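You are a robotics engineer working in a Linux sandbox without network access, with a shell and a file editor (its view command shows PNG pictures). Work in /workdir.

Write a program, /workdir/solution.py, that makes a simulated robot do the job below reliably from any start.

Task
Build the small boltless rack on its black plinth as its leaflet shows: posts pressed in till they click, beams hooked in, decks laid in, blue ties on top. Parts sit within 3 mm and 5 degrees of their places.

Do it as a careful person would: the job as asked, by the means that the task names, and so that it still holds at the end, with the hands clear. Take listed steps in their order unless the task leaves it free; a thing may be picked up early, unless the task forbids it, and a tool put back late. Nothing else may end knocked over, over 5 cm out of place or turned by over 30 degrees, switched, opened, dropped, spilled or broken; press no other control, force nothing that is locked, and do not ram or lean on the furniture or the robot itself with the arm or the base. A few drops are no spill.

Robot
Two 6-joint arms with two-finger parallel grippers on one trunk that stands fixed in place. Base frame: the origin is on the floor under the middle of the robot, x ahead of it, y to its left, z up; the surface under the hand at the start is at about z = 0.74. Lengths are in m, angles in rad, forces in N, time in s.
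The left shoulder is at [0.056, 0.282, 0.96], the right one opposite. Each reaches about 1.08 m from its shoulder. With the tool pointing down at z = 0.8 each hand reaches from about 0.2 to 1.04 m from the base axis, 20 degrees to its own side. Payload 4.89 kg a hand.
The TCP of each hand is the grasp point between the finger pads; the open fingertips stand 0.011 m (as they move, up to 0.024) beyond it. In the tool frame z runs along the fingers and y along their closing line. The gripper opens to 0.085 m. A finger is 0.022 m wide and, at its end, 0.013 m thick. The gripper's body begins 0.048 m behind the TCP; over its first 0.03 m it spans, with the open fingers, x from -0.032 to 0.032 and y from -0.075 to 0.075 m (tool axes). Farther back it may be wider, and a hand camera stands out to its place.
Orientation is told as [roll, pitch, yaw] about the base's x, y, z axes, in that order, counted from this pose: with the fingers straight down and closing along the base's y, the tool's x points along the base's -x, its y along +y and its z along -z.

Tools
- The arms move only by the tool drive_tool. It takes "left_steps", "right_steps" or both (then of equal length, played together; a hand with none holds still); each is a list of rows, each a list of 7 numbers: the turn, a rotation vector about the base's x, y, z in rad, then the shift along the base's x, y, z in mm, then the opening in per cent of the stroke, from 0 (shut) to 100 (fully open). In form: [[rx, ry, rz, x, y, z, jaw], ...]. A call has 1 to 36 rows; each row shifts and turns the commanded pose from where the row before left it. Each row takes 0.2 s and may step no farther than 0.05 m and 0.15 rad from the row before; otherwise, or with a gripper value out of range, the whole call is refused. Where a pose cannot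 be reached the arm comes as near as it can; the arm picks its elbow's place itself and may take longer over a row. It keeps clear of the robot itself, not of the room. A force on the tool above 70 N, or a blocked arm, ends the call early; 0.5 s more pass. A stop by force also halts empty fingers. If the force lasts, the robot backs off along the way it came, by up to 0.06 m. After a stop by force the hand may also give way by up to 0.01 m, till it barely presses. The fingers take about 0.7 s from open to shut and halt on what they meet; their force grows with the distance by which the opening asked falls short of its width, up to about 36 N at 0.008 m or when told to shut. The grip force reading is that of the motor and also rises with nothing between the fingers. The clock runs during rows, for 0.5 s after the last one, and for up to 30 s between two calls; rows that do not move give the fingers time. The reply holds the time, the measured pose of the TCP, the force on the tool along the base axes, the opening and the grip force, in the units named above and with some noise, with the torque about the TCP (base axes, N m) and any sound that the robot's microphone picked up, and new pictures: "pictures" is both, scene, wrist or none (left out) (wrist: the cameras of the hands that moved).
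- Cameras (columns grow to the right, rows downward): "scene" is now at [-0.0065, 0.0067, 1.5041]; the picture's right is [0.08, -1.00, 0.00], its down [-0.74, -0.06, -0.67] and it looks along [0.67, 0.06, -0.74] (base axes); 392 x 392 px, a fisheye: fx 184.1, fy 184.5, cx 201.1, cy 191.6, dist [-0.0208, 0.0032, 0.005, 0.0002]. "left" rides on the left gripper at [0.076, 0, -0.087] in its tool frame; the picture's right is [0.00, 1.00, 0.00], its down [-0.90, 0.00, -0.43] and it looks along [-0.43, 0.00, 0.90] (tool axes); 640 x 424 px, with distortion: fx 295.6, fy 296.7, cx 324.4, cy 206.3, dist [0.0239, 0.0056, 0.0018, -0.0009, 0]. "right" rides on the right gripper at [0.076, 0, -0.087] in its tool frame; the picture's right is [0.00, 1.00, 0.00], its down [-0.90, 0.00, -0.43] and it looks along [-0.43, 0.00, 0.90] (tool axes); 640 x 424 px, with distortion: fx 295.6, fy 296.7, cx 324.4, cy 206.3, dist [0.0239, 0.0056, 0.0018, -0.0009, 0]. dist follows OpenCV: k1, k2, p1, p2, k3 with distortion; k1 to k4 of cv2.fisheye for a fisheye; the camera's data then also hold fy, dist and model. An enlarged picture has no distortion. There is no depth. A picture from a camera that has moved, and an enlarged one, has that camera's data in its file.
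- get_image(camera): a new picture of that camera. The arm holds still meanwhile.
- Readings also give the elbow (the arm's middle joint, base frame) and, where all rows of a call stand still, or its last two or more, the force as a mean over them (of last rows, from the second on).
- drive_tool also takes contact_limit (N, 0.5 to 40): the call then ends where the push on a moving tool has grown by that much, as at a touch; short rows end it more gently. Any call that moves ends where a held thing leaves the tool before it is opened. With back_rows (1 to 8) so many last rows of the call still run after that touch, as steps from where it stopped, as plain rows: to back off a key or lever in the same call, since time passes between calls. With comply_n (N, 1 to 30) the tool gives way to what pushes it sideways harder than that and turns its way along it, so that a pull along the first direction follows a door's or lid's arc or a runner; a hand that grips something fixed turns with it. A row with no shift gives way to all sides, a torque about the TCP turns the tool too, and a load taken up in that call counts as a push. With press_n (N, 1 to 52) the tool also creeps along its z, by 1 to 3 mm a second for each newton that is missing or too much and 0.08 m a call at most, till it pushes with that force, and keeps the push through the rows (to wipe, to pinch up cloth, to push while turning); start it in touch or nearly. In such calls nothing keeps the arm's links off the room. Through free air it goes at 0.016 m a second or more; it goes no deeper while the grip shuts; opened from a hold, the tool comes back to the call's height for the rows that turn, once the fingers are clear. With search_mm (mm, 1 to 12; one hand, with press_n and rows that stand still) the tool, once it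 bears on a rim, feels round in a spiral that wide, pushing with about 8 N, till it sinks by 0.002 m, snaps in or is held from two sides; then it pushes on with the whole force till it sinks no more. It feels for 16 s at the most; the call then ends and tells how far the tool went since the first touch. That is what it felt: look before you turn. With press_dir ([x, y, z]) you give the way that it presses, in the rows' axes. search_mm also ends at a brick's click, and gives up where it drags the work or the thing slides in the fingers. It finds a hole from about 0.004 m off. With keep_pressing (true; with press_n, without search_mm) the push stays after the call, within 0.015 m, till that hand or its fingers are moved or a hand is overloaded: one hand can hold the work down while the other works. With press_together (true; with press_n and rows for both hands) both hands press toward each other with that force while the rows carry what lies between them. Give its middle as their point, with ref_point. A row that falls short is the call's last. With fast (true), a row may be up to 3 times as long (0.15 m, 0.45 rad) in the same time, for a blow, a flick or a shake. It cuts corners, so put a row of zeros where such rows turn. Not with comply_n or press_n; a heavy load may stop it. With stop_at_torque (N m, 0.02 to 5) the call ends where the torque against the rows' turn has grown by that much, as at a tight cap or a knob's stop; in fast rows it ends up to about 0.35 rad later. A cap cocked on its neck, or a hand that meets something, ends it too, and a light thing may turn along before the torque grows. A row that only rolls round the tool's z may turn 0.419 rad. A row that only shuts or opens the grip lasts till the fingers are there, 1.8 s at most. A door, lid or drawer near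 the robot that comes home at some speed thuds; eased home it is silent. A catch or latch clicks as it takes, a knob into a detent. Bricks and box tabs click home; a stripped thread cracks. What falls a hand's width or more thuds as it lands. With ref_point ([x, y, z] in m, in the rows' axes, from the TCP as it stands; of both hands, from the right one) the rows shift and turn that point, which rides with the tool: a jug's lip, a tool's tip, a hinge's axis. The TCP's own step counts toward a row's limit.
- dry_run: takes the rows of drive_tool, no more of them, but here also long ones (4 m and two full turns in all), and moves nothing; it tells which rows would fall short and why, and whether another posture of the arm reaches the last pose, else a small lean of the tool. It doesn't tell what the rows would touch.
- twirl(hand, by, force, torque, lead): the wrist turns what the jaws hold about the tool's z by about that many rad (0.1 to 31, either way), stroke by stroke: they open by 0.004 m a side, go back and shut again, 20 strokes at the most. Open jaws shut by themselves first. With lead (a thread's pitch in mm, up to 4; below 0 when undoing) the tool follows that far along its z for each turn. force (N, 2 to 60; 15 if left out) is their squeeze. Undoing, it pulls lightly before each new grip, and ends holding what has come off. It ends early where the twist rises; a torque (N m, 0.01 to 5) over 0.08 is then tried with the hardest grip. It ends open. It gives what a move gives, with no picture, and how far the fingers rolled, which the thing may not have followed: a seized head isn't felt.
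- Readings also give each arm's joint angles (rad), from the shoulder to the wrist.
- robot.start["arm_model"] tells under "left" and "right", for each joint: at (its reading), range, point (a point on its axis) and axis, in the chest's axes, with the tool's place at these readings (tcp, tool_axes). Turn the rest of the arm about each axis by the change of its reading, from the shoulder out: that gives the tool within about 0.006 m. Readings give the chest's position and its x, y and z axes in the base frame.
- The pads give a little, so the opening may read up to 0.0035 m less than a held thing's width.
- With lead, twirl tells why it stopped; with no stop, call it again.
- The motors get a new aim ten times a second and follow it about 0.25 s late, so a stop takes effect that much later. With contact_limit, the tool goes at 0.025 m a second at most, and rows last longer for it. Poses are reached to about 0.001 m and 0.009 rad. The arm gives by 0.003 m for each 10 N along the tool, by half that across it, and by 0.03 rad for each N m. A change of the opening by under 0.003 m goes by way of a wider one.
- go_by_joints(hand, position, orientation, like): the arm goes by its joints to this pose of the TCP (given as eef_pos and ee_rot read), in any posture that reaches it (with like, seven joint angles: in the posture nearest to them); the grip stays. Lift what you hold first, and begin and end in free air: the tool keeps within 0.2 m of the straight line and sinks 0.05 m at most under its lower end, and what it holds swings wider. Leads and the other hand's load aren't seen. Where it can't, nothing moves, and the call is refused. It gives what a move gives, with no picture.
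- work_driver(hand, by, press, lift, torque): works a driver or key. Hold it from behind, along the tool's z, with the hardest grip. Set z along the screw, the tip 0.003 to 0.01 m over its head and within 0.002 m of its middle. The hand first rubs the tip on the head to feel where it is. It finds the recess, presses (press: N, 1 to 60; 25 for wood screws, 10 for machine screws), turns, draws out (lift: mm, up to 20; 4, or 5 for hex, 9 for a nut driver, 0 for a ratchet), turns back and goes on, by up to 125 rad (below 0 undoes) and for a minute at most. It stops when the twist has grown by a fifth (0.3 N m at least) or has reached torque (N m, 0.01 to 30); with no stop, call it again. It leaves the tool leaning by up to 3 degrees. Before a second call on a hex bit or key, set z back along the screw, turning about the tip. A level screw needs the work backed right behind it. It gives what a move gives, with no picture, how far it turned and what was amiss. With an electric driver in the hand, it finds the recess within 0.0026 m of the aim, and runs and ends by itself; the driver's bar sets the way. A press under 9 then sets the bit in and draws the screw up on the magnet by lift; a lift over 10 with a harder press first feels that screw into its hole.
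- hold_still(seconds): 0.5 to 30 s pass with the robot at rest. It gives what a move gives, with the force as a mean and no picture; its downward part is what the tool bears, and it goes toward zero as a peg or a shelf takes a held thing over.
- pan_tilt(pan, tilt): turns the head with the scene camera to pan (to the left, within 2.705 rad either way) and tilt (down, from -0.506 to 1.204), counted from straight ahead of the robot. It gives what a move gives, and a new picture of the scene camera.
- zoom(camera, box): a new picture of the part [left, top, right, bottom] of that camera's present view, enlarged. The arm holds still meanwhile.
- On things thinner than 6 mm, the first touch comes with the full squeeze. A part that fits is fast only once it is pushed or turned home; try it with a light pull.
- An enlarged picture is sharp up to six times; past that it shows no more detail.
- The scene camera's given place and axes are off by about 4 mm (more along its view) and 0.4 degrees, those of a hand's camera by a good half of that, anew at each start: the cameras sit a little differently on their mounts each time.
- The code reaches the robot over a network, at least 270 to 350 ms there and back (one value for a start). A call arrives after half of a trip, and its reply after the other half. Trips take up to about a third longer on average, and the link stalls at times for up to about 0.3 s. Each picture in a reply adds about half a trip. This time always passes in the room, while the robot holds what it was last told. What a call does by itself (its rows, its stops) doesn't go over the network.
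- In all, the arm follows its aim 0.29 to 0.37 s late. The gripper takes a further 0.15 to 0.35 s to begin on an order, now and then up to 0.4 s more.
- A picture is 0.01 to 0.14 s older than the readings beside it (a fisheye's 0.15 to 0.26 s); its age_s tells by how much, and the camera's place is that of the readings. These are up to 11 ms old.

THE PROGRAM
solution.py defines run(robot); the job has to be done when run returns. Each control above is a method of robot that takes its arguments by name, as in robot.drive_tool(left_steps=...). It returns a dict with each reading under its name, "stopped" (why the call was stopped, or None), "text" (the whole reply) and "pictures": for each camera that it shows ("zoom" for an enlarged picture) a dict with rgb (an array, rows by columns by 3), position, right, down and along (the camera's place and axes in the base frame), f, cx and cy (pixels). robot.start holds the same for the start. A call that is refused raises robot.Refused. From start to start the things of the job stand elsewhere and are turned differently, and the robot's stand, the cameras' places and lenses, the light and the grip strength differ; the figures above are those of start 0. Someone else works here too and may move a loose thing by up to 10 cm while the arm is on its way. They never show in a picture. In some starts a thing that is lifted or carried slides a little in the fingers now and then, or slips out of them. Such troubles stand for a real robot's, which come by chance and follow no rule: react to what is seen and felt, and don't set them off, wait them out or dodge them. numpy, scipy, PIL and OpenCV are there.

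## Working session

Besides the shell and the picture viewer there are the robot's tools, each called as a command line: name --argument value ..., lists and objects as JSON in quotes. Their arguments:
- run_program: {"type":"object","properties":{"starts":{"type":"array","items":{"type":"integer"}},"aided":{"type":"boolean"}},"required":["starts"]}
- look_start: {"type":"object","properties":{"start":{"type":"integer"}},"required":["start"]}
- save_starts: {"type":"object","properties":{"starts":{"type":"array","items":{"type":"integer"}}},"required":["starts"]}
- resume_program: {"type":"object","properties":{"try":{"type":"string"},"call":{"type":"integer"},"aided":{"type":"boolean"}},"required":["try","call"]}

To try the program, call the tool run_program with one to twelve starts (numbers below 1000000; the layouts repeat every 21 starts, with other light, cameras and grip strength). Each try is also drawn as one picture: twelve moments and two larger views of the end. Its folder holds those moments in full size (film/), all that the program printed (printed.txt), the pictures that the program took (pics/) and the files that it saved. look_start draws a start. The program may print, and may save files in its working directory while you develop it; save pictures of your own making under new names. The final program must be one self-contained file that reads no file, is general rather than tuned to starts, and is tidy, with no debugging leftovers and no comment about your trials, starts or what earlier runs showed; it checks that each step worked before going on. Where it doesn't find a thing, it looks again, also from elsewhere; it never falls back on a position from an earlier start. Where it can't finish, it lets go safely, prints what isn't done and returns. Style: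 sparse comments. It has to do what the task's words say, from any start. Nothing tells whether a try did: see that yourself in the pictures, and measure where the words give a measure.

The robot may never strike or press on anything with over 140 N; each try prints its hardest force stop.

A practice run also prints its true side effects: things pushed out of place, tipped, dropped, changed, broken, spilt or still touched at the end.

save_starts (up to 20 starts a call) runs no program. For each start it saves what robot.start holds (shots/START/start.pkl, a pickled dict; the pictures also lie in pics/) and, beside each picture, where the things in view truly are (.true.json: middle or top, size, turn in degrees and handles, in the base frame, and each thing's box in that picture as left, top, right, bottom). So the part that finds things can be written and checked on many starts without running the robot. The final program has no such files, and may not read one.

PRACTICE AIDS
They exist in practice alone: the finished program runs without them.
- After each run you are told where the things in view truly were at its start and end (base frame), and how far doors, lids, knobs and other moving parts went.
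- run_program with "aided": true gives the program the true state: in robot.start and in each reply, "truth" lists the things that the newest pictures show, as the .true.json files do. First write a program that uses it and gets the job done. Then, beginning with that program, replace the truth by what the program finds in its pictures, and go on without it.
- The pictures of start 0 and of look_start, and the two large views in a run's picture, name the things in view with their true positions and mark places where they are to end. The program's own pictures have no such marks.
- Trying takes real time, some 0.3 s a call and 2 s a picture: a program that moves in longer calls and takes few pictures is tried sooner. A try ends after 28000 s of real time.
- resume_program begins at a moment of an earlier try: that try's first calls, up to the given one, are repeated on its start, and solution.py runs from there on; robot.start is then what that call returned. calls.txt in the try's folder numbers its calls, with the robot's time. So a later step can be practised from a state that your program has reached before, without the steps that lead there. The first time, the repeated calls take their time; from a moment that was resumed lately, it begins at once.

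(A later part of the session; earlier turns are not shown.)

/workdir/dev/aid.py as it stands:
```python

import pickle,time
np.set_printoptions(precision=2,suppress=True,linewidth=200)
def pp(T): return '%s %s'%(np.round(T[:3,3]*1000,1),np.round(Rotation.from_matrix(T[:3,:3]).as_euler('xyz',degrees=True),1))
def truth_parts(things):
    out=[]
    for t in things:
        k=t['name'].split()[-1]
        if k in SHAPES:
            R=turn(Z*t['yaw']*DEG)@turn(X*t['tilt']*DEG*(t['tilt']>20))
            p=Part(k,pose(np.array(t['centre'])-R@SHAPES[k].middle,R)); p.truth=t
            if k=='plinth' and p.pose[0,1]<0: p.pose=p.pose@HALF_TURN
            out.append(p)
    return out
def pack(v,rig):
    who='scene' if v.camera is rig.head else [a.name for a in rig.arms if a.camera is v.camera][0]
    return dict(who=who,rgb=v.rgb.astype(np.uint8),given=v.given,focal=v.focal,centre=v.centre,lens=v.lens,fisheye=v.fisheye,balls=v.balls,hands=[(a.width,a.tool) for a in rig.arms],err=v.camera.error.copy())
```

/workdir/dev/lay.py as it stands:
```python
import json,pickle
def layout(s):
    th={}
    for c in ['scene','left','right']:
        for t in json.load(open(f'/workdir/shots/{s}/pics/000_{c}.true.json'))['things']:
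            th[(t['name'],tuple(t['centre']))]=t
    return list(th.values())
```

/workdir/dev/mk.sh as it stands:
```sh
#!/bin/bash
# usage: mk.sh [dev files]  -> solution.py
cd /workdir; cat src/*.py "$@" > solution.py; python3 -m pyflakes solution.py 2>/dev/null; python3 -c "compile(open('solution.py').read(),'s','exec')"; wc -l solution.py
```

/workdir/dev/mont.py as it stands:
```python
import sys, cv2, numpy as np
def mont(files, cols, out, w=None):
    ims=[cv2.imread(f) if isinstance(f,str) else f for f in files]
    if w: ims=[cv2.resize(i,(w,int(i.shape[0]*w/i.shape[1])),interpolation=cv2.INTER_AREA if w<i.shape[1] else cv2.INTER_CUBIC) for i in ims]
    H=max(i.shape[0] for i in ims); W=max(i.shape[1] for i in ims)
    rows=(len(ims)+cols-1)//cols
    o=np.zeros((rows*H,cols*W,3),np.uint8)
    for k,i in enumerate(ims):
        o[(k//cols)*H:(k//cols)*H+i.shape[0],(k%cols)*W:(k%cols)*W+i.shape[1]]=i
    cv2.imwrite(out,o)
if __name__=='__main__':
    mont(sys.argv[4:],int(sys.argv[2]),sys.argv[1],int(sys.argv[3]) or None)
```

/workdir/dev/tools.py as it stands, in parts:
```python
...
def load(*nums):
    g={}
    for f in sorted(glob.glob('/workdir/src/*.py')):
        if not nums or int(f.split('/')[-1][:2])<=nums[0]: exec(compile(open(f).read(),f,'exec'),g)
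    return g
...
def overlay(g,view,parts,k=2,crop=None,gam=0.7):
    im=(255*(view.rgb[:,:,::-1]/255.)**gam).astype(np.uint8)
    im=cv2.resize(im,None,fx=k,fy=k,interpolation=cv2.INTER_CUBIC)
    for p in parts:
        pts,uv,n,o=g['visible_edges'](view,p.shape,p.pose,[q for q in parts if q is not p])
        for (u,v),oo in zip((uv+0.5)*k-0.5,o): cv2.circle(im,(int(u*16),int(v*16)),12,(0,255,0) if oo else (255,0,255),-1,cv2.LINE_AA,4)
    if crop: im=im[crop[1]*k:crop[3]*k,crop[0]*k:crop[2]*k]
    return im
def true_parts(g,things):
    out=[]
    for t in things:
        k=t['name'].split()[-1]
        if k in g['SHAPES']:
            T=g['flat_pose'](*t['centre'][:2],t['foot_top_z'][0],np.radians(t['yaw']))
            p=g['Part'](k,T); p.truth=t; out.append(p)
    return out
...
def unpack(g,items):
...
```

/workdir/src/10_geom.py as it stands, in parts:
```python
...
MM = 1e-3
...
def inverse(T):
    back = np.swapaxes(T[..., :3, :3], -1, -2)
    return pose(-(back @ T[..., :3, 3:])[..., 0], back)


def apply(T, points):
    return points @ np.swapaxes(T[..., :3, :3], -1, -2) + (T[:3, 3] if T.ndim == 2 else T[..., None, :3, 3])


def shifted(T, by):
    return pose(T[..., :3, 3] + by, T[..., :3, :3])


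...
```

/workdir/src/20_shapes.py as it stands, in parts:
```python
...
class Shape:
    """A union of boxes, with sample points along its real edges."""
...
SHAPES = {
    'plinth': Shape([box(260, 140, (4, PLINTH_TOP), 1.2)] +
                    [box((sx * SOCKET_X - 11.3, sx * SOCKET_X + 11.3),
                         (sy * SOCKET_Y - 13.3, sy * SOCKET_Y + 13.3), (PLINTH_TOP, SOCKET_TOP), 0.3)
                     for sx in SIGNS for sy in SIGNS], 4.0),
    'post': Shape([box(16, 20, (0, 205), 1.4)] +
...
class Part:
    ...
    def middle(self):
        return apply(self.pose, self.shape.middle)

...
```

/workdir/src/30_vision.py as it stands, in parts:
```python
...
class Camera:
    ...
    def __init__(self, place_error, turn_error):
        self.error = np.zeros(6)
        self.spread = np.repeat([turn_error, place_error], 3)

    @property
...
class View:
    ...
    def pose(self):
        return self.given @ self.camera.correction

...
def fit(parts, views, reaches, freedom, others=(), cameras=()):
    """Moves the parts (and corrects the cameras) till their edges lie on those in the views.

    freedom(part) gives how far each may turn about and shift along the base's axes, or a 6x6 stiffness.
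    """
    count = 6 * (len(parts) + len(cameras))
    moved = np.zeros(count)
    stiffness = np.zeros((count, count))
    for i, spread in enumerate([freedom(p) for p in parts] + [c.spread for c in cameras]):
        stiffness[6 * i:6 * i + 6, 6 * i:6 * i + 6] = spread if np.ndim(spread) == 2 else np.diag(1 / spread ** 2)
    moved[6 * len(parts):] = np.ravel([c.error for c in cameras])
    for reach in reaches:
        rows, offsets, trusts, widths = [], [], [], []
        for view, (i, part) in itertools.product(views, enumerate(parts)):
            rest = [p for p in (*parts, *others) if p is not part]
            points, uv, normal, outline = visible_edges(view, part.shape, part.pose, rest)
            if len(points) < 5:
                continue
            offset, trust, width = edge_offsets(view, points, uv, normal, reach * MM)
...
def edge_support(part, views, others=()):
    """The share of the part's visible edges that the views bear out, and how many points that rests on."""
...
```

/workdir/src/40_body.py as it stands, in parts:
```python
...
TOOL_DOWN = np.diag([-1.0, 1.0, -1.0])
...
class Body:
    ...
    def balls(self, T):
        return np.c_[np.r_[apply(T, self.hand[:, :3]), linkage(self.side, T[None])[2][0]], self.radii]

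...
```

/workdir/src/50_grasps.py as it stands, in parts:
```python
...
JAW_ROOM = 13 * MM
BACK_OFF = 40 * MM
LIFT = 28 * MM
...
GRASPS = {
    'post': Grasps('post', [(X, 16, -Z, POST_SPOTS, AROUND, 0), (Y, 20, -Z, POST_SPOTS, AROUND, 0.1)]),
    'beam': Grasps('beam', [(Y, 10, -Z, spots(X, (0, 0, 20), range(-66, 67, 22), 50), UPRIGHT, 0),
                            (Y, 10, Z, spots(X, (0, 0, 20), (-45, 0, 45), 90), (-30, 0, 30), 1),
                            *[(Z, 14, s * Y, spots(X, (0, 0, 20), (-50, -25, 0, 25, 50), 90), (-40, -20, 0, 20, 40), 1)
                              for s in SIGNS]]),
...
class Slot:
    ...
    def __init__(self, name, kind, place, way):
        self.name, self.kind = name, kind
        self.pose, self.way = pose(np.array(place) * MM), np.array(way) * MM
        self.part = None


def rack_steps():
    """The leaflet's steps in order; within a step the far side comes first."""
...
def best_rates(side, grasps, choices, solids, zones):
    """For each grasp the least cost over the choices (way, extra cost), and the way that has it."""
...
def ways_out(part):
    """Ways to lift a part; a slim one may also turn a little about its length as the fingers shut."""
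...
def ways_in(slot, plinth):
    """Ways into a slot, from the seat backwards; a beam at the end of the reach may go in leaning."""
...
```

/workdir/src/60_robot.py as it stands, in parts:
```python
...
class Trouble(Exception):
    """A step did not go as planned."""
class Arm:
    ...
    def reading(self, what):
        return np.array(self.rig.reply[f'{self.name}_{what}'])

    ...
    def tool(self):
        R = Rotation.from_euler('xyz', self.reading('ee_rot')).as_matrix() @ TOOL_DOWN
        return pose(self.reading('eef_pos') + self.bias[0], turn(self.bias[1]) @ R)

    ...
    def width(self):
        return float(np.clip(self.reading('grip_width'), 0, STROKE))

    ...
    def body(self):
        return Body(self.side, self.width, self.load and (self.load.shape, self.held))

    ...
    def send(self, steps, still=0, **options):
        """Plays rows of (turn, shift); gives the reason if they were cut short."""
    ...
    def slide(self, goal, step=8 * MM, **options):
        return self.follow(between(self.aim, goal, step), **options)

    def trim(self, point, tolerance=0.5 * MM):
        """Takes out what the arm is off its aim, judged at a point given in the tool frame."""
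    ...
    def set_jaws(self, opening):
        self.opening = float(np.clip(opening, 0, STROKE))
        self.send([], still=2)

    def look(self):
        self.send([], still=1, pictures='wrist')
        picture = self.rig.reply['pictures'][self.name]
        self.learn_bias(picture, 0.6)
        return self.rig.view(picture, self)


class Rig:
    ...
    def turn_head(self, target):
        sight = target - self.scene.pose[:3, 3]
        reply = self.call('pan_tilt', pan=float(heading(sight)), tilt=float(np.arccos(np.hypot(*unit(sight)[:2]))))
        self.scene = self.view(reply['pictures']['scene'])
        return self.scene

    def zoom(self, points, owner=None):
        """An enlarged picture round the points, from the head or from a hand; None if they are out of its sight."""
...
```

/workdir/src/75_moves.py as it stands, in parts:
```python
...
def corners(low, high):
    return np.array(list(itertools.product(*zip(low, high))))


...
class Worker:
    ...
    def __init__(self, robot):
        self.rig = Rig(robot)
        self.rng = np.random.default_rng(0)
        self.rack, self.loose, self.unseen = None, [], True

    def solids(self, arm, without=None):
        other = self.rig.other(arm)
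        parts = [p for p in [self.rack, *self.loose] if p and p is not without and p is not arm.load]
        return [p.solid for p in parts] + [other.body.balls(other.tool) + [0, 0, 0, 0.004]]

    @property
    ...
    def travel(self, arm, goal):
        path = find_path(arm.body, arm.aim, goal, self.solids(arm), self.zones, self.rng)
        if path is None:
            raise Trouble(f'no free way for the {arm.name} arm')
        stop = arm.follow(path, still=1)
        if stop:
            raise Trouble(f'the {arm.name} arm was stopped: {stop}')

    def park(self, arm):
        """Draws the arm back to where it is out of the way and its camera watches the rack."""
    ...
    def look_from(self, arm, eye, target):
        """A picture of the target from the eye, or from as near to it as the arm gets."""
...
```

View /workdir/dev/m.png

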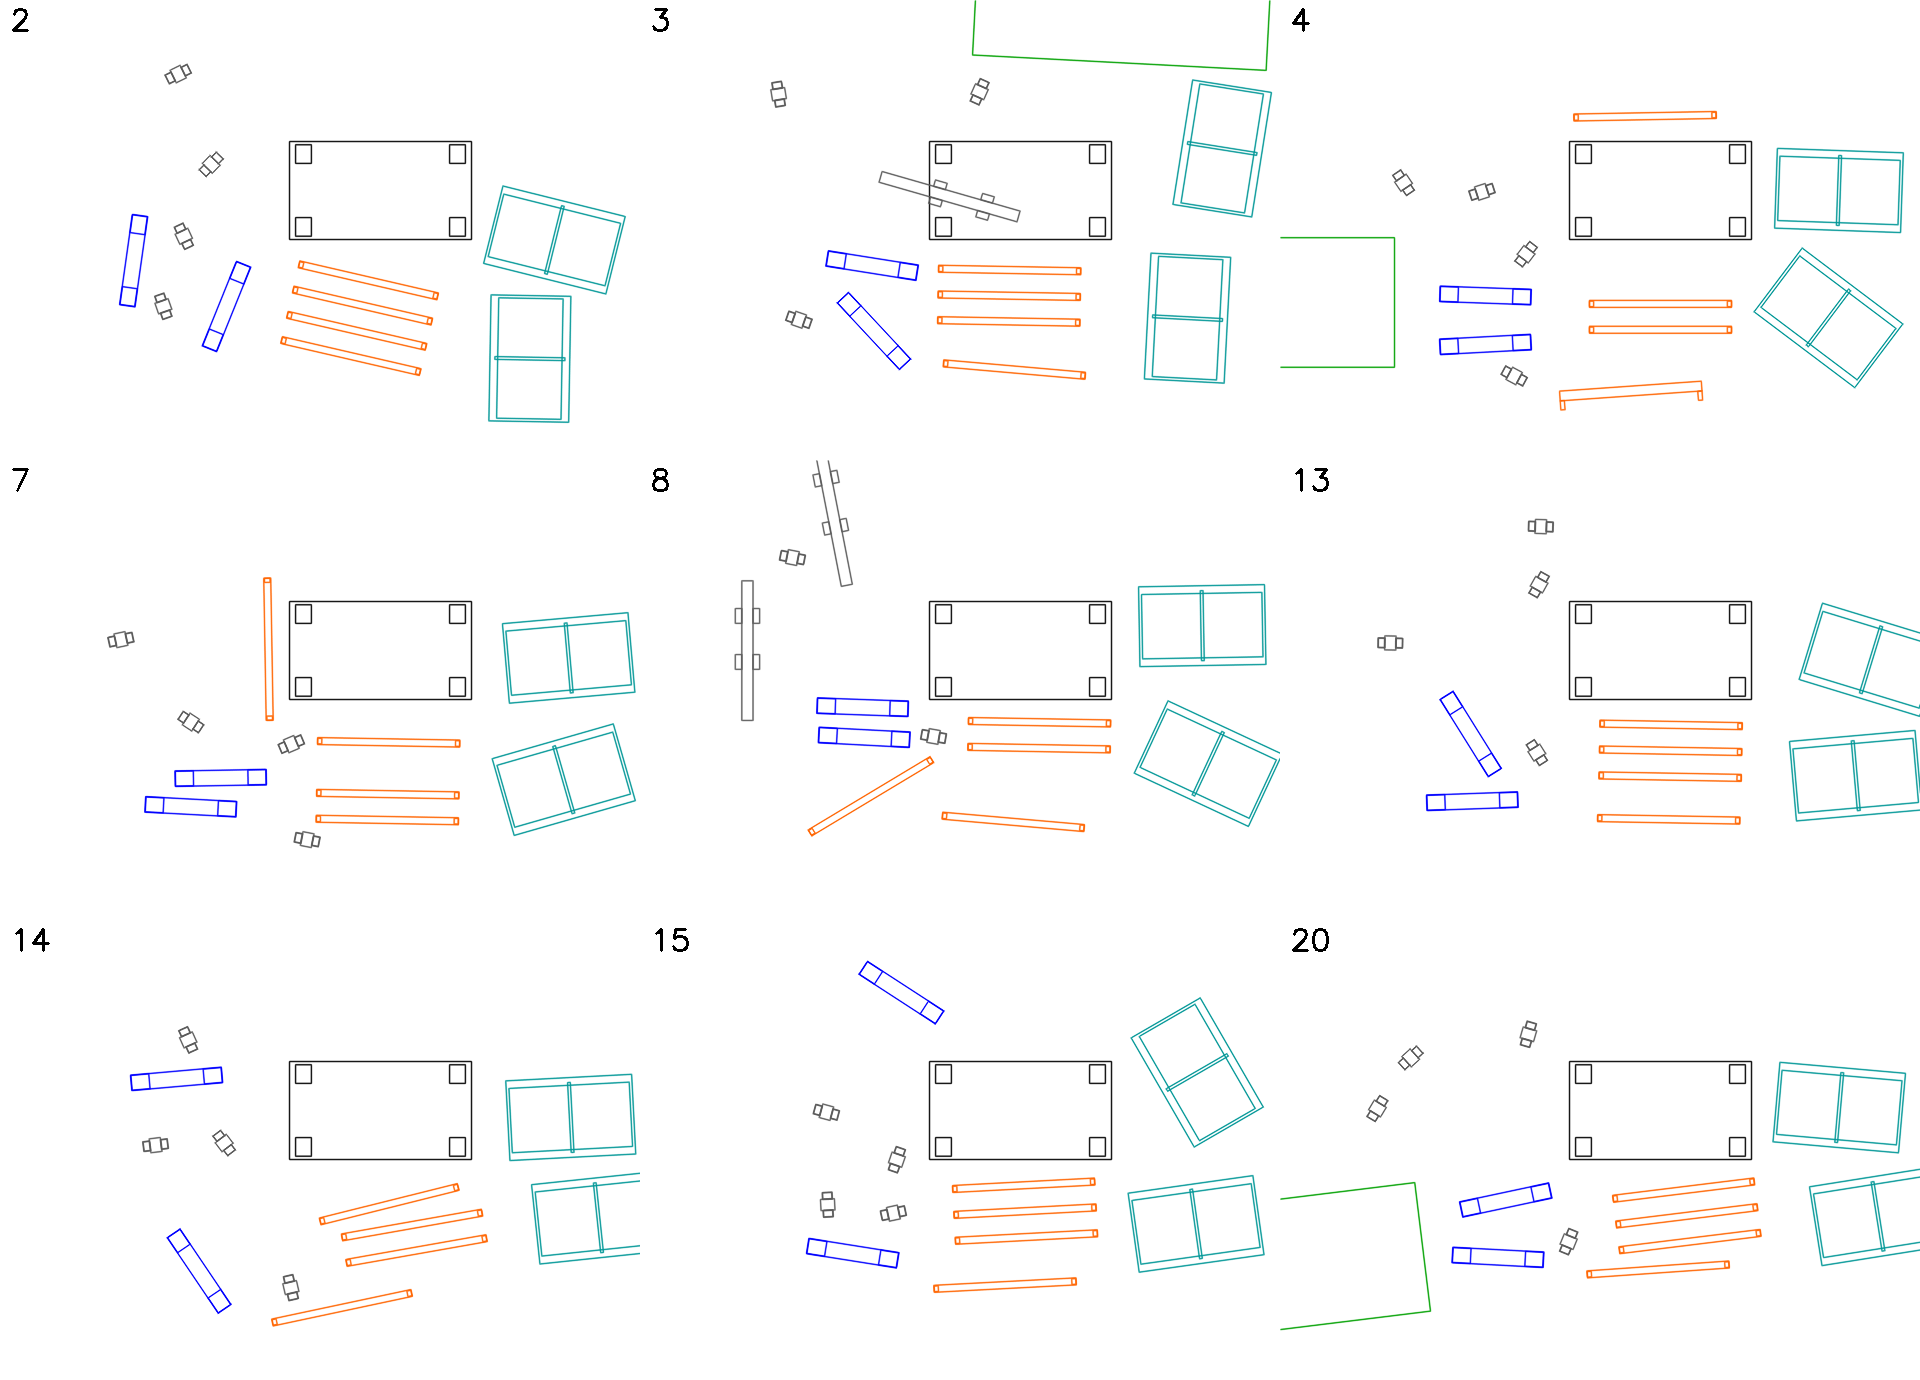

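```bash
cd /workdir && python3 - <<'E'
p='/workdir/src/30_vision.py'; s=open(p).read()
s=s.replace('''        self.error = np.zeros(6)
        self.spread = np.repeat([turn_error, place_error], 3)
''','''        self.error = self.expected = np.zeros(6)
        self.spread = np.repeat([turn_error, place_error], 3)

    def settle(self):
        self.expected, self.spread = self.error, np.repeat([0.0006, 0.0003], 3)
''')
s=s.replace("np.ravel([c.error for c in cameras])","np.ravel([c.error - c.expected for c in cameras])")
s+='''

def pinched(part, tool):
    """Stiffness for a part between the pads: it may slide and swivel in their plane."""
    R = tool[:3, :3].T
    to_tool = np.block([[R, np.zeros((3, 3))], [R @ np.cross(tool[:3, 3] - part.middle, np.eye(3)), R]])
    return to_tool.T @ np.diag(1 / np.array([0.01, 0.06, 0.01, 0.004, 0.0007, 0.004]) ** 2) @ to_tool
'''
open(p,'w').write(s)
p='/workdir/src/75_moves.py'; s=open(p).read()
s=s.replace('''        self.rack, self.loose, self.unseen = None, [], True

    def solids(self, arm, without=None):
        other = self.rig.other(arm)
        parts = [p for p in [self.rack, *self.loose] if p and p is not without and p is not arm.load]
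        return [p.solid for p in parts] + [other.body.balls(other.tool) + [0, 0, 0, 0.004]]
''','''        self.rack, self.built, self.loose, self.unseen = None, [], [], True

    def rack_solids(self, slots):
        return [(SHAPES['plinth'], self.rack.pose)] + [(SHAPES[s.kind], self.rack.pose @ s.pose) for s in slots]

    def solids(self, arm):
        other = self.rig.other(arm)
        return ([p.solid for p in self.loose if p is not arm.load] + (self.rack_solids(self.built) if self.rack else []) +
                [other.body.balls(other.tool) + [0, 0, 0, 0.004]])
''')
open(p,'w').write(s)
p='/workdir/src/50_grasps.py'; s=open(p).read()
s=s.replace("        self.part = None\n","")
open(p,'w').write(s)
E
python3 - <<'E'
import numpy as np
# check of the lever matrix used in pinched(): motion of the tool point for a turn w about the middle
a=np.array([1.,2,3]); w=np.array([.3,-.2,.5]); print(np.cross(w,a), np.cross(a,np.eye(3))@w)
E
cat > dev/e3.py <<'E'

SURVEY={'left':[((-0.26,-0.22,0.46),(-0.24,-0.04,0.04)),((-0.06,-0.10,0.44),(-0.25,0.0,0.05))],
        'right':[((0.10,-0.24,0.46),(0.08,-0.08,0.0)),((0.33,-0.06,0.42),(0.10,-0.06,0.0))]}
class B(Worker):
    def note(s):
        for t in s.rig.reply.get('truth',[]): s.truth[t['name'],tuple(np.round(t['centre'],2))]=t
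    def say(s,a,t):
        print('  ',t,s.rig.reply['time_s'],'F',a.force,'T',a.reading('torque'),'w',a.reading('grip_width'),'err',(a.tool-a.aim)[:3,3]*1000,s.rig.heard,s.rig.reply['stopped'] or '')
    def survey(s):
        rig=s.rig; s.truth={}; V=[]; s.log=[]
        for a in rig.arms: s.park(a)
        rig.turn_head(np.array([0.82,0,0.78])); s.note()
        for a in rig.arms: V.append(a.look()); s.note()
        parts=truth_parts(s.truth.values())
        s.rack=[p for p in parts if p.kind=='plinth'][0]; P=s.rack.pose; s.loose=[p for p in parts if p is not s.rack]
        V.append(rig.zoom(apply(P,corners((-0.42,-0.28,0),(-0.05,0.15,0.1)))))
        V.append(rig.zoom(apply(P,corners((-0.1,-0.3,0),(0.34,0.1,0)))))
        for a in rig.arms:
            for eye,tg in SURVEY[a.name]: V.append(s.look_from(a,apply(P,np.array(eye)),apply(P,np.array(tg))))
            s.park(a)
        cams=[rig.head]+[a.camera for a in rig.arms]
        fit(parts,V,(10,8,6,4,3,2,2),level,cameras=cams)
        for c in cams: print(c.error*1000); c.settle()
        for p in parts: print(p.kind,p.middle*1000-np.array(p.truth['centre'])*1000,np.round(edge_support(p,V,parts),2))
        s.unseen=False
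    def choose(s,slots):
        kind=slots[0].kind; gs=GRASPS[kind]; parts=[p for p in s.loose if p.kind==kind]; best=(np.inf,)
        rack=s.rack_solids(s.built)
        for a in s.rig.arms:
            Q={q:best_rates(a.side,gs,ways_in(q,s.rack.pose),rack+[p.solid for p in s.loose],s.zones) for q in slots}
            for p in parts:
                P=best_rates(a.side,gs,ways_out(p),rack+[r.solid for r in s.loose if r is not p],s.zones)
                for q in slots:
                    c=P[0]+Q[q][0]+gs.costs-(30*p.middle[0] if kind in('post','beam') else 0); i=c.argmin()
                    if c[i]<best[0]: best=(c[i],a,p,q,gs.poses[i],gs.widths[i],P[1][i],Q[q][1][i])
        return best[1:]
    def pick(s,a,p,G,w,way):
        s.park(s.rig.other(a)); a.set_jaws(w+JAW_ROOM)
        twist=inverse(p.pose)@way[0]; at=way[0]@G
        s.travel(a,shifted(at,-BACK_OFF*at[:3,2]))
        v=a.look(); old=p.pose; others=[s.rack]+s.loose
        fit([p],[v],(6,4,2,2),lambda _:np.array([1e-4,1e-4,0.1,0.004,0.004,0.0003]),others=[o for o in others if o is not p])
        print('   prelook',pp(inverse(old)@p.pose),np.round(edge_support(p,[v],others),2))
        at=p.pose@twist@G
        a.slide(shifted(at,-0.035*at[:3,2])); a.slide(at,contact_limit=5,still=1); s.say(a,'at')
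        a.trim(0*Z,0.7*MM)
        a.set_jaws(0); s.say(a,'shut')
        if abs(a.width-w)>0.0035: raise Trouble('missed')
        a.load,a.held=p,inverse(G)
        a.slide(shifted(a.aim,LIFT*Z),still=1); s.say(a,'lifted')
    def measure(s,a,p,tag):
        rig=s.rig; V=[a.look()]; pts=np.r_[apply(p.pose,p.shape.points),apply(s.rack.pose,corners((-0.13,-0.07,0.0),(0.13,0.07,0.04)) if p.kind=='post' else corners((-0.13,-0.07,0.1),(0.13,0.07,0.22)))]
        tr=rig.reply.get('truth',[])
        V+=[v for v in (rig.zoom(pts),rig.zoom(pts,rig.other(a))) if v]
        s.log.append((tag,[pack(v,rig) for v in V],a.tool,p.kind,p.pose,s.rack.pose,s.rack.shape.boxes,[(q.kind,q.pose) for q in s.loose if q is not p],tr))
        r0,p0=s.rack.pose,p.pose; others=[q for q in s.loose if q is not p]
        fit([s.rack,p],V,(6,4,3,2,1.5,1.5),lambda q:pinched(p,a.tool) if q is p else np.array([1e-4,1e-4,0.1,0.01,0.01,0.0005]),others,[v.camera for v in V])
        print('   measure rack',pp(inverse(r0)@s.rack.pose),'part',pp(inverse(p0)@p.pose),[np.round(edge_support(q,[v],[s.rack]+s.loose),2).tolist() for q in(s.rack,p) for v in V])
        if a.load: a.held=inverse(a.tool)@p.pose
        for q in truth_parts(tr):
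            for r in (p,s.rack):
                c=apply(r.pose,SHAPES[r.kind].middle)
                if q.kind==r.kind and np.linalg.norm(q.middle-c)<0.015: print('     truth',q.kind,(c-q.middle)*1000,q.truth['yaw'],q.truth['tilt'],q.truth['foot_top_z'])
    def place(s,a,p,slot,way):
        way=[inverse(s.rack.pose)@T for T in way]; goal=lambda T:s.rack.pose@T@inverse(a.held)
        s.travel(a,goal(way[-1]))
        s.measure(a,p,slot.name)
        a.slide(goal(way[-1]),still=2); a.trim(a.held[:3,3]); s.say(a,'hover')
        if len(way)>2:
            stop=a.slide(goal(way[1]),contact_limit=4,still=1); s.say(a,'in')
            a.trim(a.held[:3,3])
        for _ in range(3):
            stop=a.slide(shifted(goal(way[0]),-3*MM*Z),step=4*MM,contact_limit=4); s.say(a,'down'); heard=s.rig.heard
            a.send([],still=3); s.say(a,'rest'); print('     left',pp(inverse(way[0])@inverse(s.rack.pose)@p.pose))
            if (p.pose-s.rack.pose@way[0])[2,3]<0.0005: break
        w=a.width; a.load=None; a.set_jaws(w+JAW_ROOM); s.say(a,'open')
        a.slide(shifted(a.aim,-BACK_OFF*a.aim[:3,2]),still=1); s.say(a,'back')
        p.pose=s.rack.pose@slot.pose
        v=a.look()
        for q in truth_parts(s.rig.reply['truth']):
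            if q.kind=='plinth' or np.linalg.norm(q.middle-p.middle)<0.03: print('     end',q.kind,(q.middle-apply(s.rack.pose@(slot.pose if q.kind!='plinth' else np.eye(4)),SHAPES[q.kind].middle))*1000,q.truth)
        s.loose.remove(p); s.built.append(slot)
        s.rack.shape=Shape(np.r_[s.rack.shape.boxes,p.shape.boxes+np.r_[slot.pose[:3,3],slot.pose[:3,3],0]],4.0)
def run(robot):
    s=B(robot); s.survey()
    try:
        for step in rack_steps():
            for _ in step:
                t=time.time(); a,p,q,G,w,out,way=s.choose([q for q in step if q not in s.built])
                print(q.name,a.name,p.middle,'tool',pp(way[0]@G@pose(rotation=TOOL_DOWN)),'lean',np.degrees(np.arccos(min(1,way[0][2,2]))).round(),'plan %.1fs'%(time.time()-t))
                s.pick(a,p,G,w,out); s.place(a,p,q,way)
        for a in s.rig.arms: s.park(a)
    except Trouble as e: print('TROUBLE',e)
    finally: pickle.dump(s.log,open('log.pkl','wb'))
E
dev/mk.sh dev/aid.py dev/e3.py
```

```text
[-1.6 -0.4  0.8] [-1.6 -0.4  0.8]
981 solution.py
```

run_program --starts '[21]' --aided true

```text
start 21: the program ran to its end; ended at 446 s after 190 calls; force stops 0; side effects: cr deck0 is still touched; picture: runs/012_start21/film.png
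truly, at the start (base frame, m): rack plinth middle [0.898, -0.072, 0.759], turned -93.0 degrees; rack beam middle [0.654, -0.085, 0.761], turned -90.0 degrees; rack beam middle [0.691, -0.085, 0.761], turned -90.0 degrees; rack deck middle [0.701, -0.324, 0.757], turned -84.0 degrees; rack beam middle [0.728, -0.085, 0.761], turned -90.0 degrees; rack beam middle [0.765, -0.085, 0.761], turned -90.0 degrees; rack deck middle [0.899, -0.308, 0.757], turned -4.0 degrees; end tie middle [0.674, 0.18, 0.75], turned -6.0 degrees; end tie middle [0.753, 0.123, 0.75], turned 13.0 degrees; rack post middle [1.021, 0.044, 0.842], turned -97.0 degrees; rack post middle [0.86, 0.163, 0.85], turned -116.0 degrees; rack post middle [1.043, 0.107, 0.842], turned -161.0 degrees; rack post middle [0.883, 0.22, 0.85], turned -25.0 degrees
truly, at the end (base frame, m): rack plinth middle [0.898, -0.072, 0.759], turned -93.0 degrees; rack beam middle [0.654, -0.085, 0.761], turned -90.0 degrees; rack beam middle [0.691, -0.085, 0.761], turned -90.0 degrees; rack deck middle [0.701, -0.325, 0.785], turned -84.0 degrees; rack beam middle [0.838, -0.069, 0.863], turned -93.0 degrees; rack beam middle [0.95, -0.075, 0.85], turned 87.0 degrees; rack deck middle [0.899, -0.308, 0.757], turned -4.0 degrees; end tie middle [0.674, 0.18, 0.75], turned -6.0 degrees; end tie middle [0.753, 0.123, 0.75], turned 13.0 degrees; rack post middle [0.956, 0.036, 0.859], turned -93.0 degrees; rack post middle [0.84, -0.179, 0.859], turned -93.0 degrees; rack post middle [0.852, 0.041, 0.859], turned 87.0 degrees; rack post middle [0.944, -0.184, 0.859], turned -93.0 degrees; counter rack leaflet middle [1.141, -0.238, 0.873], turned -91.0 degrees
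th beam [0.33 1.34 1.28] -93.0 0 [0.858, 0.886]
   hover 407.2 F [ 0.08 -0.12 -0.35] T [0.01 0.01 0.  ] w 0.0099 err [-0.07 -0.03 -0.08]  
   in 408.9 F [-0.9  0.5 -1.1] T [-0.03 -0.02 -0.04] w 0.0099 err [0. 0. 0.]  stopped in row 3 (right hand): the force on the tool changed by as much as was asked; the commanded pose now lies on the row's line, as far along as the tool got
   down 410.4 F [-0.3  0.9 -0.3] T [-0.02  0.03  0.06] w 0.0099 err [0. 0. 0.]  stopped in row 3 (right hand): the force on the tool changed by as much as was asked; the commanded pose now lies on the row's line, as far along as the tool got
   rest 412.1 F [ 0.11  0.8  -0.36] T [ 0.03 -0.02  0.  ] w 0.0099 err [-0.2  0.  -0.2]  
     left [ -0.1 -13.1  19.5] [ 0.  -0.2 -0. ]
   down 413.8 F [0.7 0.8 0.9] T [-0.05  0.   -0.03] w 0.0099 err [0. 0. 0.]  stopped in row 4 (right hand): the force on the tool changed by as much as was asked; the commanded pose now lies on the row's line, as far along as the tool got
   rest 415.5 F [0.73 0.79 0.27] T [-0.07 -0.03  0.03] w 0.0099 err [-0.3  0.   0. ]  
     left [ 0.1 -9.1 13.5] [ 0.   0.1 -0. ]
   down 416.8 F [0.4 1.1 1. ] T [-0.07 -0.03  0.03] w 0.0099 err [0. 0. 0.]  stopped in row 3 (right hand): the force on the tool changed by as much as was asked; the commanded pose now lies on the row's line, as far along as the tool got
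   rest 418.4 F [0.52 0.51 0.3 ] T [-0.01  0.01  0.05] w 0.0099 err [-0.1  0.   0. ]  
     left [ 0.  -8.8 13.5] [ 0.   0.1 -0. ]
   open 420.3 F [-0.16  0.55  0.07] T [-0.01 -0.02 -0.01] w 0.0227 err [-0.1 -0.7 -0.1]  
   back 422.5 F [-0.1  0.3  0.1] T [ 0.03 -0.01 -0.03] w 0.0227 err [-0.94 -0.91  0.07]  
     end plinth [-2.02 -0.82 -1.89] {'name': 'rack plinth', 'centre': [0.898, -0.072, 0.759], 'size': [0.26, 0.14, 0.038], 'yaw': -93.0, 'tilt': 0, 'foot_top_z': [0.74, 0.778]}
     end beam [-10.09  -0.5   12.61] {'name': 'rack beam', 'centre': [0.838, -0.069, 0.863], 'size': [0.203, 0.01, 0.027], 'yaw': -93.0, 'tilt': 1, 'foot_top_z': [0.849, 0.876]}
lower deck right [ 0.7  -0.32  0.76] tool [897.7 -71.1 895.1] [ -0.  -10.   -2.9] lean 0.0 plan 0.4s
   prelook [ 0.1 -0.1  0.5] [-0.  0. -0.] [  0.84 212.4 ]
   at 438.4 F [-0.1  0.  -0.1] T [-0.01  0.   -0.02] w 0.0169 err [-1.58  0.2   0.12]  
   shut 443.5 F [-0.06  0.12  0.09] T [ 0.06  0.   -0.03] w 0.0041 err [ 0.02 -0.2   0.02]  
   lifted 445.5 F [ 0.5  0.4 -1.7] T [0.05 0.01 0.  ] w 0.0041 err [ 0.72 -0.3  -0.38]  
TROUBLE no free way for the right arm
```

```bash
cd /workdir; sed -e 's/stopped in row.*as far along as the tool got/STOP/' runs/012_start21/printed.txt | cut -c1-200 | head -150
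```

```text
[11.59  6.43 -9.84 -6.32 12.25 -2.16]
[-0.07  5.87 -5.76 -1.17  0.33 -0.98]
[ 0.95  5.37 -2.45 -0.22 -0.56  2.34]
plinth [1.27 0.63 1.23] [   0.58 2226.8 ]
beam [ 0.72 -1.78  2.2 ] [   0.64 1143.6 ]
beam [ 0.79 -0.63  0.48] [   0.64 1155.8 ]
deck [ 0.61 -0.93  0.81] [  0.59 875.6 ]
beam [ 0.96 -0.81  0.49] [   0.63 1182.4 ]
beam [ 1.04 -0.15 -0.  ] [   0.6 1221. ]
deck [1.56 0.01 0.7 ] [   0.62 1386.2 ]
tie [-1.05  0.5   0.87] [  0.52 804.8 ]
tie [ 0.    0.79 -0.02] [   0.51 1003.6 ]
post [ 1.23  1.17 -0.07] [   0.53 1370.6 ]
post [0.18 1.   0.02] [   0.53 1395.  ]
post [-0.17  0.84  0.95] [   0.53 1026.2 ]
post [0.65 0.72 0.31] [   0.46 1074.8 ]
far left post left [1.02 0.05 0.84] tool [947.   36.5 952.7] [ -0.  -45.   -2.8] lean 0.0 plan 0.5s
   prelook [ 0.9 -2.   0.2] [ 0.  -0.   0.2] [  0.8 183.8]
   at 68.6 F [ 0.1 -0.5 -0.6] T [-0.01 -0.02 -0.01] w 0.0289 err [2.46 1.07 0.24]  
   shut 75.5 F [-0.04 -0.05 -0.19] T [-0.02  0.02  0.02] w 0.016 err [ 0.26  0.27 -0.16]  
   lifted 77.6 F [ 0.1 -0.6 -1.1] T [-0.02  0.04  0.  ] w 0.016 err [ 0.06  0.07 -0.26]  
   measure rack [-1.4  0.2 -0.3] [-0.  -0.   0.1] part [ 1.1 -0.5  0.5] [-0.2 -0.2  0.1] [[0.0, 0.0], [0.14, 339.2], [0.77, 332.0], [0.81, 171.8], [0.26, 107.6], [0.6, 201.0]]
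     truth plinth [1.52 2.05 0.96] -93.0 0 [0.74, 0.778]
     truth post [-1.32  0.68 -0.62] -93.0 0 [0.788, 0.993]
   hover 91.9 F [ 0.08  0.03 -1.16] T [ 0.04 -0.01 -0.02] w 0.016 err [-0.07 -0.65  0.55]  
   down 93.7 F [0.5 0.5 1.5] T [0.01 0.   0.  ] w 0.016 err [0. 0. 0.]  STOP
   rest 95.3 F [-0.09  0.07  0.56] T [ 0.02 -0.02  0.03] w 0.016 err [0.1 0.  0. ]  
     left [-1.1 -0.9 22.6] [-0.2  0.2 -0.1]
   down 96.7 F [ 0.7 -0.5  1.3] T [-0.02 -0.05  0.  ] w 0.016 err [0. 0. 0.]  STOP
   rest 98.3 F [-0.11 -0.24  0.43] T [0.   0.09 0.  ] w 0.016 err [0.8 0.2 0.1]  
     left [-1.4 -1.2 22.7] [-0.4  0.3 -0.1]
   down 99.7 F [-0.1  0.5 -1.1] T [ 0.01 -0.06 -0.03] w 0.016 err [0. 0. 0.]  STOP
   rest 101.3 F [0.25 0.45 0.36] T [ 0.09 -0.05  0.03] w 0.016 err [ 0.  -0.9 -0.1]  
     left [-0.9 -0.4 22.6] [-0.   0.3 -0.1]
   open 103.1 F [-0.06  0.04  0.07] T [ 0.   -0.01 -0.03] w 0.0291 err [ 0.  -0.8 -0.1]  
   back 105.5 F [-0.8 -0.8  0.3] T [ 0.    0.02 -0.03] w 0.0291 err [ 1.14 -0.86 -0.6 ]  
     end plinth [-1.52 -2.05 -0.96] {'name': 'rack plinth', 'centre': [0.898, -0.072, 0.759], 'size': [0.26, 0.14, 0.038], 'yaw': -93.0, 'tilt': 0, 'foot_top_z': [0.74, 0.778]}
     end post [-0.53 -2.54  0.54] {'name': 'rack post', 'centre': [0.956, 0.035, 0.858], 'size': [0.035, 0.02, 0.205], 'yaw': -93.0, 'tilt': 0, 'foot_top_z': [0.756, 0.961]}
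far right post right [0.88 0.22 0.85] tool [ 936.9 -181.8  952.5] [ -0.  -45.   -2.6] lean 0.0 plan 0.5s
   prelook [ 2.1 -3.5 -0.1] [-0.  -0.  -3.9] [ 0.77 39.8 ]
   at 129.6 F [ 0.5  0.  -0.8] T [-0.02  0.   -0.02] w 0.0288 err [-0.15 -0.87  1.61]  
   shut 134.8 F [-0.14  0.13  0.39] T [-0.02  0.   -0.01] w 0.0163 err [-0.15 -0.07  0.51]  
   lifted 136.9 F [-0.3  0.1 -0.8] T [-0.03  0.01 -0.02] w 0.0163 err [-0.05  0.13  0.81]  
   measure rack [ 1.4 -1.1  0.4] [-0.  -0.  -0.2] part [ 0.7  2.2 -0.8] [-0.3 -0.   0.2] [[0.0, 0.0], [0.17, 489.0], [0.7, 474.8], [0.8, 170.8], [0.29, 153.0], [0.57, 203.0]]
     truth plinth [0.32 0.73 1.36] -93.0 0 [0.74, 0.778]
     truth post [ 0.7  -1.26 -0.51] -92.0 0 [0.788, 0.993]
   hover 160.4 F [ 0.28 -0.29 -1.16] T [-0.02  0.04 -0.01] w 0.0163 err [-0.35 -0.18 -0.49]  
   down 163.2 F [ 0.4 -3.6 -1.2] T [ 0.09 -0.01  0.01] w 0.0163 err [0. 0. 0.] heard: snap STOP
   rest 164.8 F [ 0.96 -2.75 -1.14] T [ 0.02 -0.04 -0.05] w 0.0163 err [0. 0. 0.]  
     left [ 1.7  0.6 -0.1] [ 0.1 -0.1  0.2]
   open 166.6 F [ 0.17 -0.83 -0.26] T [-0.01 -0.02 -0.01] w 0.0291 err [-0.2  1.4  1.4]  
   back 169.2 F [ 0.3 -0.4 -0.2] T [ 0.   -0.02 -0.01] w 0.0291 err [0.31 1.35 1.38]  
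     end plinth [-0.32 -0.73 -1.36] {'name': 'rack plinth', 'centre': [0.898, -0.072, 0.759], 'size': [0.26, 0.14, 0.038], 'yaw': -93.0, 'tilt': 0, 'foot_top_z': [0.74, 0.778]}
     end post [-0.83 -0.3   1.13] {'name': 'rack post', 'centre': [0.944, -0.184, 0.859], 'size': [0.035, 0.02, 0.205], 'yaw': -93.0, 'tilt': 0, 'foot_top_z': [0.756, 0.961]}
near left post left [1.04 0.11 0.84] tool [852.4  53.4 955.6] [ 0.  45.  87.2] lean 0.0 plan 0.7s
   prelook [ 1.5 -1.5  0. ] [0.  0.  0.9] [ 0.89 53.6 ]
   at 193.2 F [0.5 0.8 0.2] T [ 0.01 -0.01 -0.01] w 0.0323 err [ 0.34 -1.49 -1.88]  
   shut 196.8 F [-0.07 -0.02  0.02] T [ 0.01 -0.01 -0.01] w 0.0197 err [ 0.44  0.11 -0.18]  
   lifted 198.8 F [-0.2 -0.7 -1.1] T [0.01 0.   0.02] w 0.0197 err [ 0.54 -0.09 -0.58]  
   measure rack [-1.   0.4  0. ] [-0.  -0.   0.1] part [ 0.4  0.6 -1.8] [ 0.4 -0.3  0. ] [[0.72, 373.4], [0.16, 549.6], [0.73, 620.8], [0.82, 29.4], [0.31, 203.6], [0.55, 213.8]]
     truth plinth [0.81 1.71 1.4 ] -93.0 0 [0.74, 0.778]
     truth post [ 0.46  1.91 -1.69] 87.0 0 [0.786, 0.991]
   hover 223.1 F [-0.51  0.13 -0.84] T [-0.01  0.04 -0.02] w 0.0197 err [-0.05  0.01 -0.25]  
   down 226.0 F [ 0.8  0.8 -2.3] T [ 0.06 -0.13 -0.03] w 0.0197 err [0. 0. 0.] heard: snap STOP
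   rest 227.7 F [ 0.06  0.82 -4.43] T [ 0.1  -0.08  0.02] w 0.0197 err [ 0.1 -0.1  0. ]  
     left [-0.3  0.8 -0.6] [0.2 0.1 0. ]
   open 229.5 F [-0.14  0.41 -1.55] T [-0.01  0.01  0.04] w 0.0331 err [ 0.3 -0.2  1.1]  
   back 231.9 F [-1.   0.  -0.2] T [ 0.01 -0.01 -0.01] w 0.0331 err [-0.01 -0.16  1.02]  
     end plinth [-0.81 -1.71 -1.4 ] {'name': 'rack plinth', 'centre': [0.898, -0.072, 0.759], 'size': [0.26, 0.14, 0.038], 'yaw': -93.0, 'tilt': 0, 'foot_top_z': [0.74, 0.778]}
     end post [-0.16 -1.08  1.1 ] {'name': 'rack post', 'centre': [0.852, 0.041, 0.859], 'size': [0.035, 0.02, 0.205], 'yaw': 87.0, 'tilt': 0, 'foot_top_z': [0.756, 0.961]}
near right post left [0.86 0.16 0.85] tool [ 832.1 -177.2  952.9] [ -0.  -45.   -2.8] lean 0.0 plan 0.3s
   prelook [ 0.6 -1.9 -0. ] [ 0.  -0.  -0.2] [  0.8 185.8]
   at 248.7 F [-0.2  0.1 -0.7] T [ 0.02 -0.01 -0.01] w 0.0292 err [-0.79 -0.54  1.09]  
   shut 252.3 F [ 0.13 -0.1   0.07] T [-0.03 -0.01  0.  ] w 0.0158 err [ 0.31 -0.54  0.09]  
   lifted 254.4 F [-0.1 -0.1 -1.3] T [ 0.02  0.02 -0.03] w 0.0158 err [ 0.61  0.46 -0.21]  
   measure rack [ 0.4 -0.9 -0. ] [-0.  -0.   0.1] part [-0.2 -0.2 -0.1] [-0.6  0.2  0.2] [[0.73, 253.2], [0.18, 336.2], [0.74, 540.4], [0.8, 171.8], [0.07, 55.0], [0.72, 198.0]]
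     truth plinth [-0.05  1.33  1.38] -93.0 0 [0.74, 0.778]
     truth post [-0.44  0.56 -1.  ] -93.0 0 [0.788, 0.993]
   hover 272.4 F [-0.05 -0.08 -1.08] T [ 0.03  0.04 -0.03] w 0.0158 err [ 0.11 -0.29 -0.04]  
   down 275.4 F [ 1.2 -0.1 -1.8] T [-0.08 -0.1   0.02] w 0.0158 err [0. 0. 0.] heard: snap STOP
   rest 277.0 F [-0.32  0.31 -2.81] T [-0.02 -0.02 -0.01] w 0.0158 err [0.1 0.  0. ]  
     left [-0.4 -1.3  0.3] [-0.3  0.2 -0.2]
   open 278.8 F [-0.19  0.2  -0.77] T [0.03 0.01 0.03] w 0.0292 err [0.5 0.  0.9]  
   back 281.0 F [ 0.9 -0.2 -0.1] T [-0.02  0.   -0.02] w 0.0292 err [ 0.   -0.17  0.67]  
     end plinth [ 0.05 -1.33 -1.38] {'name': 'rack plinth', 'centre': [0.898, -0.072, 0.759], 'size': [0.26, 0.14, 0.038], 'yaw': -93.0, 'tilt': 0, 'foot_top_z': [0.74, 0.778]}
     end post [-0.95 -0.83  1.12] {'name': 'rack post', 'centre': [0.84, -0.179, 0.859], 'size': [0.035, 0.02, 0.205], 'yaw': -93.0, 'tilt': 0, 'foot_top_z': [0.756, 0.961]}
lower far beam right [ 0.77 -0.09  0.76] tool [947.3 -55.5 868.8] [  8.5  19.8 -89.7] lean 8.0 plan 4.4s
   prelook [ 1.4  0.6 -0. ] [-0.  0. -0.] [  0.96 111.  ]
   at 308.3 F [ 0.1 -0.8 -0.1] T [0.   0.02 0.  ] w 0.0228 err [-1.19 -0.35  1.42]  
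   shut 316.8 F [ 0.   -0.23  0.41] T [-0.01  0.    0.02] w 0.0097 err [ 0.71  0.15 -0.38]  
   lifted 318.8 F [ 0.3  0.  -0.7] T [-0.02  0.03  0.  ] w 0.0097 err [ 0.61 -0.35 -0.18]  
   measure rack [0.8 1.3 0.2] [ 0.  -0.  -0.2] part [0.1 0.3 1.9] [-0.1  0.1 -0.1] [[0.73, 264.0], [0.2, 757.6], [0.67, 604.2], [0.88, 70.0], [0.38, 141.8], [0.81, 62.4]]
     truth plinth [1.21 0.5  1.62] -93.0 0 [0.74, 0.778]
     truth beam [0.43 0.21 0.99] 87.0 8 [0.858, 0.886]
   hover 344.8 F [ 0.1   0.16 -0.43] T [0.04 0.   0.03] w 0.0097 err [0.16 0.05 0.37]  
   in 347.9 F [ 0.2  0.4 -1. ] T [ 0.01 -0.02 -0.04] w 0.0097 err [-0.11 -0.2  -0.63]  
   down 356.7 F [ 0.2  0.1 -0.2] T [-0.07  0.04  0.04] w 0.0097 err [0. 0. 0.] heard: snap STOP
   rest 358.4 F [ 0.06  0.35 -0.96] T [-0.03  0.05  0.03] w 0.0097 err [ 0.  -0.1  0. ]  
     left [-0.1 -0.2  2.9] [ 0.1 -0.   0.1]
   down 359.8 F [0.3 0.1 0.8] T [-0.01  0.    0.24] w 0.0097 err [0. 0. 0.]  STOP
   rest 361.4 F [ 0.8   0.18 -0.44] T [ 0.02 -0.02  0.19] w 0.0097 err [0. 0. 0.]  
     left [-0.1 -0.1  2.7] [ 0.1 -0.  -0. ]
   down 362.9 F [0.4 0.4 0. ] T [0.01 0.03 0.21] w 0.0097 err [0. 0. 0.]  STOP
   rest 364.6 F [ 1.33 -0.1   0.56] T [0.03 0.02 0.19] w 0.0097 err [0. 0. 0.]  
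     left [-0.1 -0.1  2.6] [ 0.1 -0.  -0.1]
   open 366.4 F [ 0.39 -0.19  0.06] T [-0.01  0.02  0.02] w 0.023 err [0. 0. 0.]  
   back 368.8 F [-0.5  0.1  0.1] T [0.01 0.04 0.02] w 0.023 err [ 0.04  0.2  -0.08]  
     end plinth [-1.21 -0.5  -1.62] {'name': 'rack plinth', 'centre': [0.898, -0.072, 0.759], 'size': [0.26, 0.14, 0.038], 'yaw': -93.0, 'tilt': 0, 'foot_top_z': [0.74, 0.778]}
     end beam [-1.15 -0.92 -0.11] {'name': 'rack beam', 'centre': [0.95, -0.075, 0.85], 'size': [0.203, 0.01, 0.027], 'yaw': 87.0, 'tilt': 0, 'foot_top_z': [0.836, 0.863]}
lower near beam right [ 0.73 -0.09  0.76] tool [847.2 -71.3 869.9] [ -0.   10.  -92.9] lean 0.0 plan 3.9s
   prelook [-0.1  0.3 -0. ] [-0.  -0.  -0.1] [  0.96 128.  ]
   at 385.8 F [ 0.2  0.1 -0.2] T [0.01 0.02 0.01] w 0.023 err [-0.65  0.56 -0.59]  
   shut 390.8 F [-0.06 -0.01 -0.01] T [-0.03  0.02  0.  ] w 0.0099 err [ 0.05 -0.14  0.31]  
   lifted 392.9 F [-0.1 -0.2 -0.3] T [0.01 0.06 0.  ] w 0.0099 err [-0.15 -0.34 -0.39]  
   measure rack [-0.4  0.8  0.3] [-0.  -0.  -0.1] part [-1.6 -0.6  0.8] [-0.  -0.4 -0.2] [[0.73, 255.0], [0.2, 748.6], [0.71, 546.2], [0.8, 78.0], [0.42, 162.8], [0.88, 113.2]]
     truth plinth [2.02 0.82 1.89] -93.0 0 [0.74, 0.778]
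     truth beam [0.33 1.34 1.28] -93.0 0 [0.858, 0.886]
   hover 407.2 F [ 0.08 -0.12 -0.35] T [0.01 0.01 0.  ] w 0.0099 err [-0.07 -0.03 -0.08]  
   in 408.9 F [-0.9  0.5 -1.1] T [-0.03 -0.02 -0.04] w 0.0099 err [0. 0. 0.]  STOP
   down 410.4 F [-0.3  0.9 -0.3] T [-0.02  0.03  0.06] w 0.0099 err [0. 0. 0.]  STOP
   rest 412.1 F [ 0.11  0.8  -0.36] T [ 0.03 -0.02  0.  ] w 0.0099 err [-0.2  0.  -0.2]  
     left [ -0.1 -13.1  19.5] [ 0.  -0.2 -0. ]
   down 413.8 F [0.7 0.8 0.9] T [-0.05  0.   -0.03] w 0.0099 err [0. 0. 0.]  STOP
   rest 415.5 F [0.73 0.79 0.27] T [-0.07 -0.03  0.03] w 0.0099 err [-0.3  0.   0. ]  
     left [ 0.1 -9.1 13.5] [ 0.   0.1 -0. ]
   down 416.8 F [0.4 1.1 1. ] T [-0.07 -0.03  0.03] w 0.0099 err [0. 0. 0.]  STOP
   rest 418.4 F [0.52 0.51 0.3 ] T [-0.01  0.01  0.05] w 0.0099 err [-0.1  0.   0. ]  
     left [ 0.  -8.8 13.5] [ 0.   0.1 -0. ]
   open 420.3 F [-0.16  0.55  0.07] T [-0.01 -0.02 -0.01] w 0.0227 err [-0.1 -0.7 -0.1]  
   back 422.5 F [-0.1  0.3  0.1] T [ 0.03 -0.01 -0.03] w 0.0227 err [-0.94 -0.91  0.07]  
     end plinth [-2.02 -0.82 -1.89] {'name': 'rack plinth', 'centre': [0.898, -0.072, 0.759], 'size': [0.26, 0.14, 0.038], 'yaw': -93.0, 'tilt': 0, 'foot_top_z': [0.74, 0.778]}
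     end beam [-10.09  -0.5   12.61] {'name': 'rack beam', 'centre': [0.838, -0.069, 0.863], 'size': [0.203, 0.01, 0.027], 'yaw': -93.0, 'tilt': 1, 'foot_top_z': [0.849, 0.876]}
lower deck right [ 0.7  -0.32  0.76] tool [897.7 -71.1 895.1] [ -0.  -10.   -2.9] lean 0.0 plan 0.4s
   prelook [ 0.1 -0.1  0.5] [-0.  0. -0.] [  0.84 212.4 ]
   at 438.4 F [-0.1  0.  -0.1] T [-0.01  0.   -0.02] w 0.0169 err [-1.58  0.2   0.12]  
   shut 443.5 F [-0.06  0.12  0.09] T [ 0.06  0.   -0.03] w 0.0041 err [ 0.02 -0.2   0.02]  
   lifted 445.5 F [ 0.5  0.4 -1.7] T [0.05 0.01 0.  ] w 0.0041 err [ 0.72 -0.3  -0.38]  
TROUBLE no free way for the right arm
```

```bash
cd /workdir && cat > dev/t6.py <<'E'
from tools import *
g=load(); globals().update(g)
L=pickle.load(open(sys.argv[1]+'/log.pkl','rb')); ims=[]
for k in map(int,sys.argv[2:]):
    tag,items,tool,kind,P,R,boxes,others,tr=L[k]
    V,cams=unpack(g,items)
    for c in cams.values(): c.error=getattr(c,'saved',c.error)
    rack=Part('plinth',R); rack.shape=Shape(boxes,4.0); p=Part(kind,P)
    for v in V: ims.append(cv2.resize(overlay(g,v,[rack,p]+[Part(*o) for o in others],k=1),None,fx=1,fy=1))
mont(ims,3,'/workdir/dev/m.png')
E
python3 dev/t6.py runs/012_start21 0 2 4 5
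```

```text
(no output)
```

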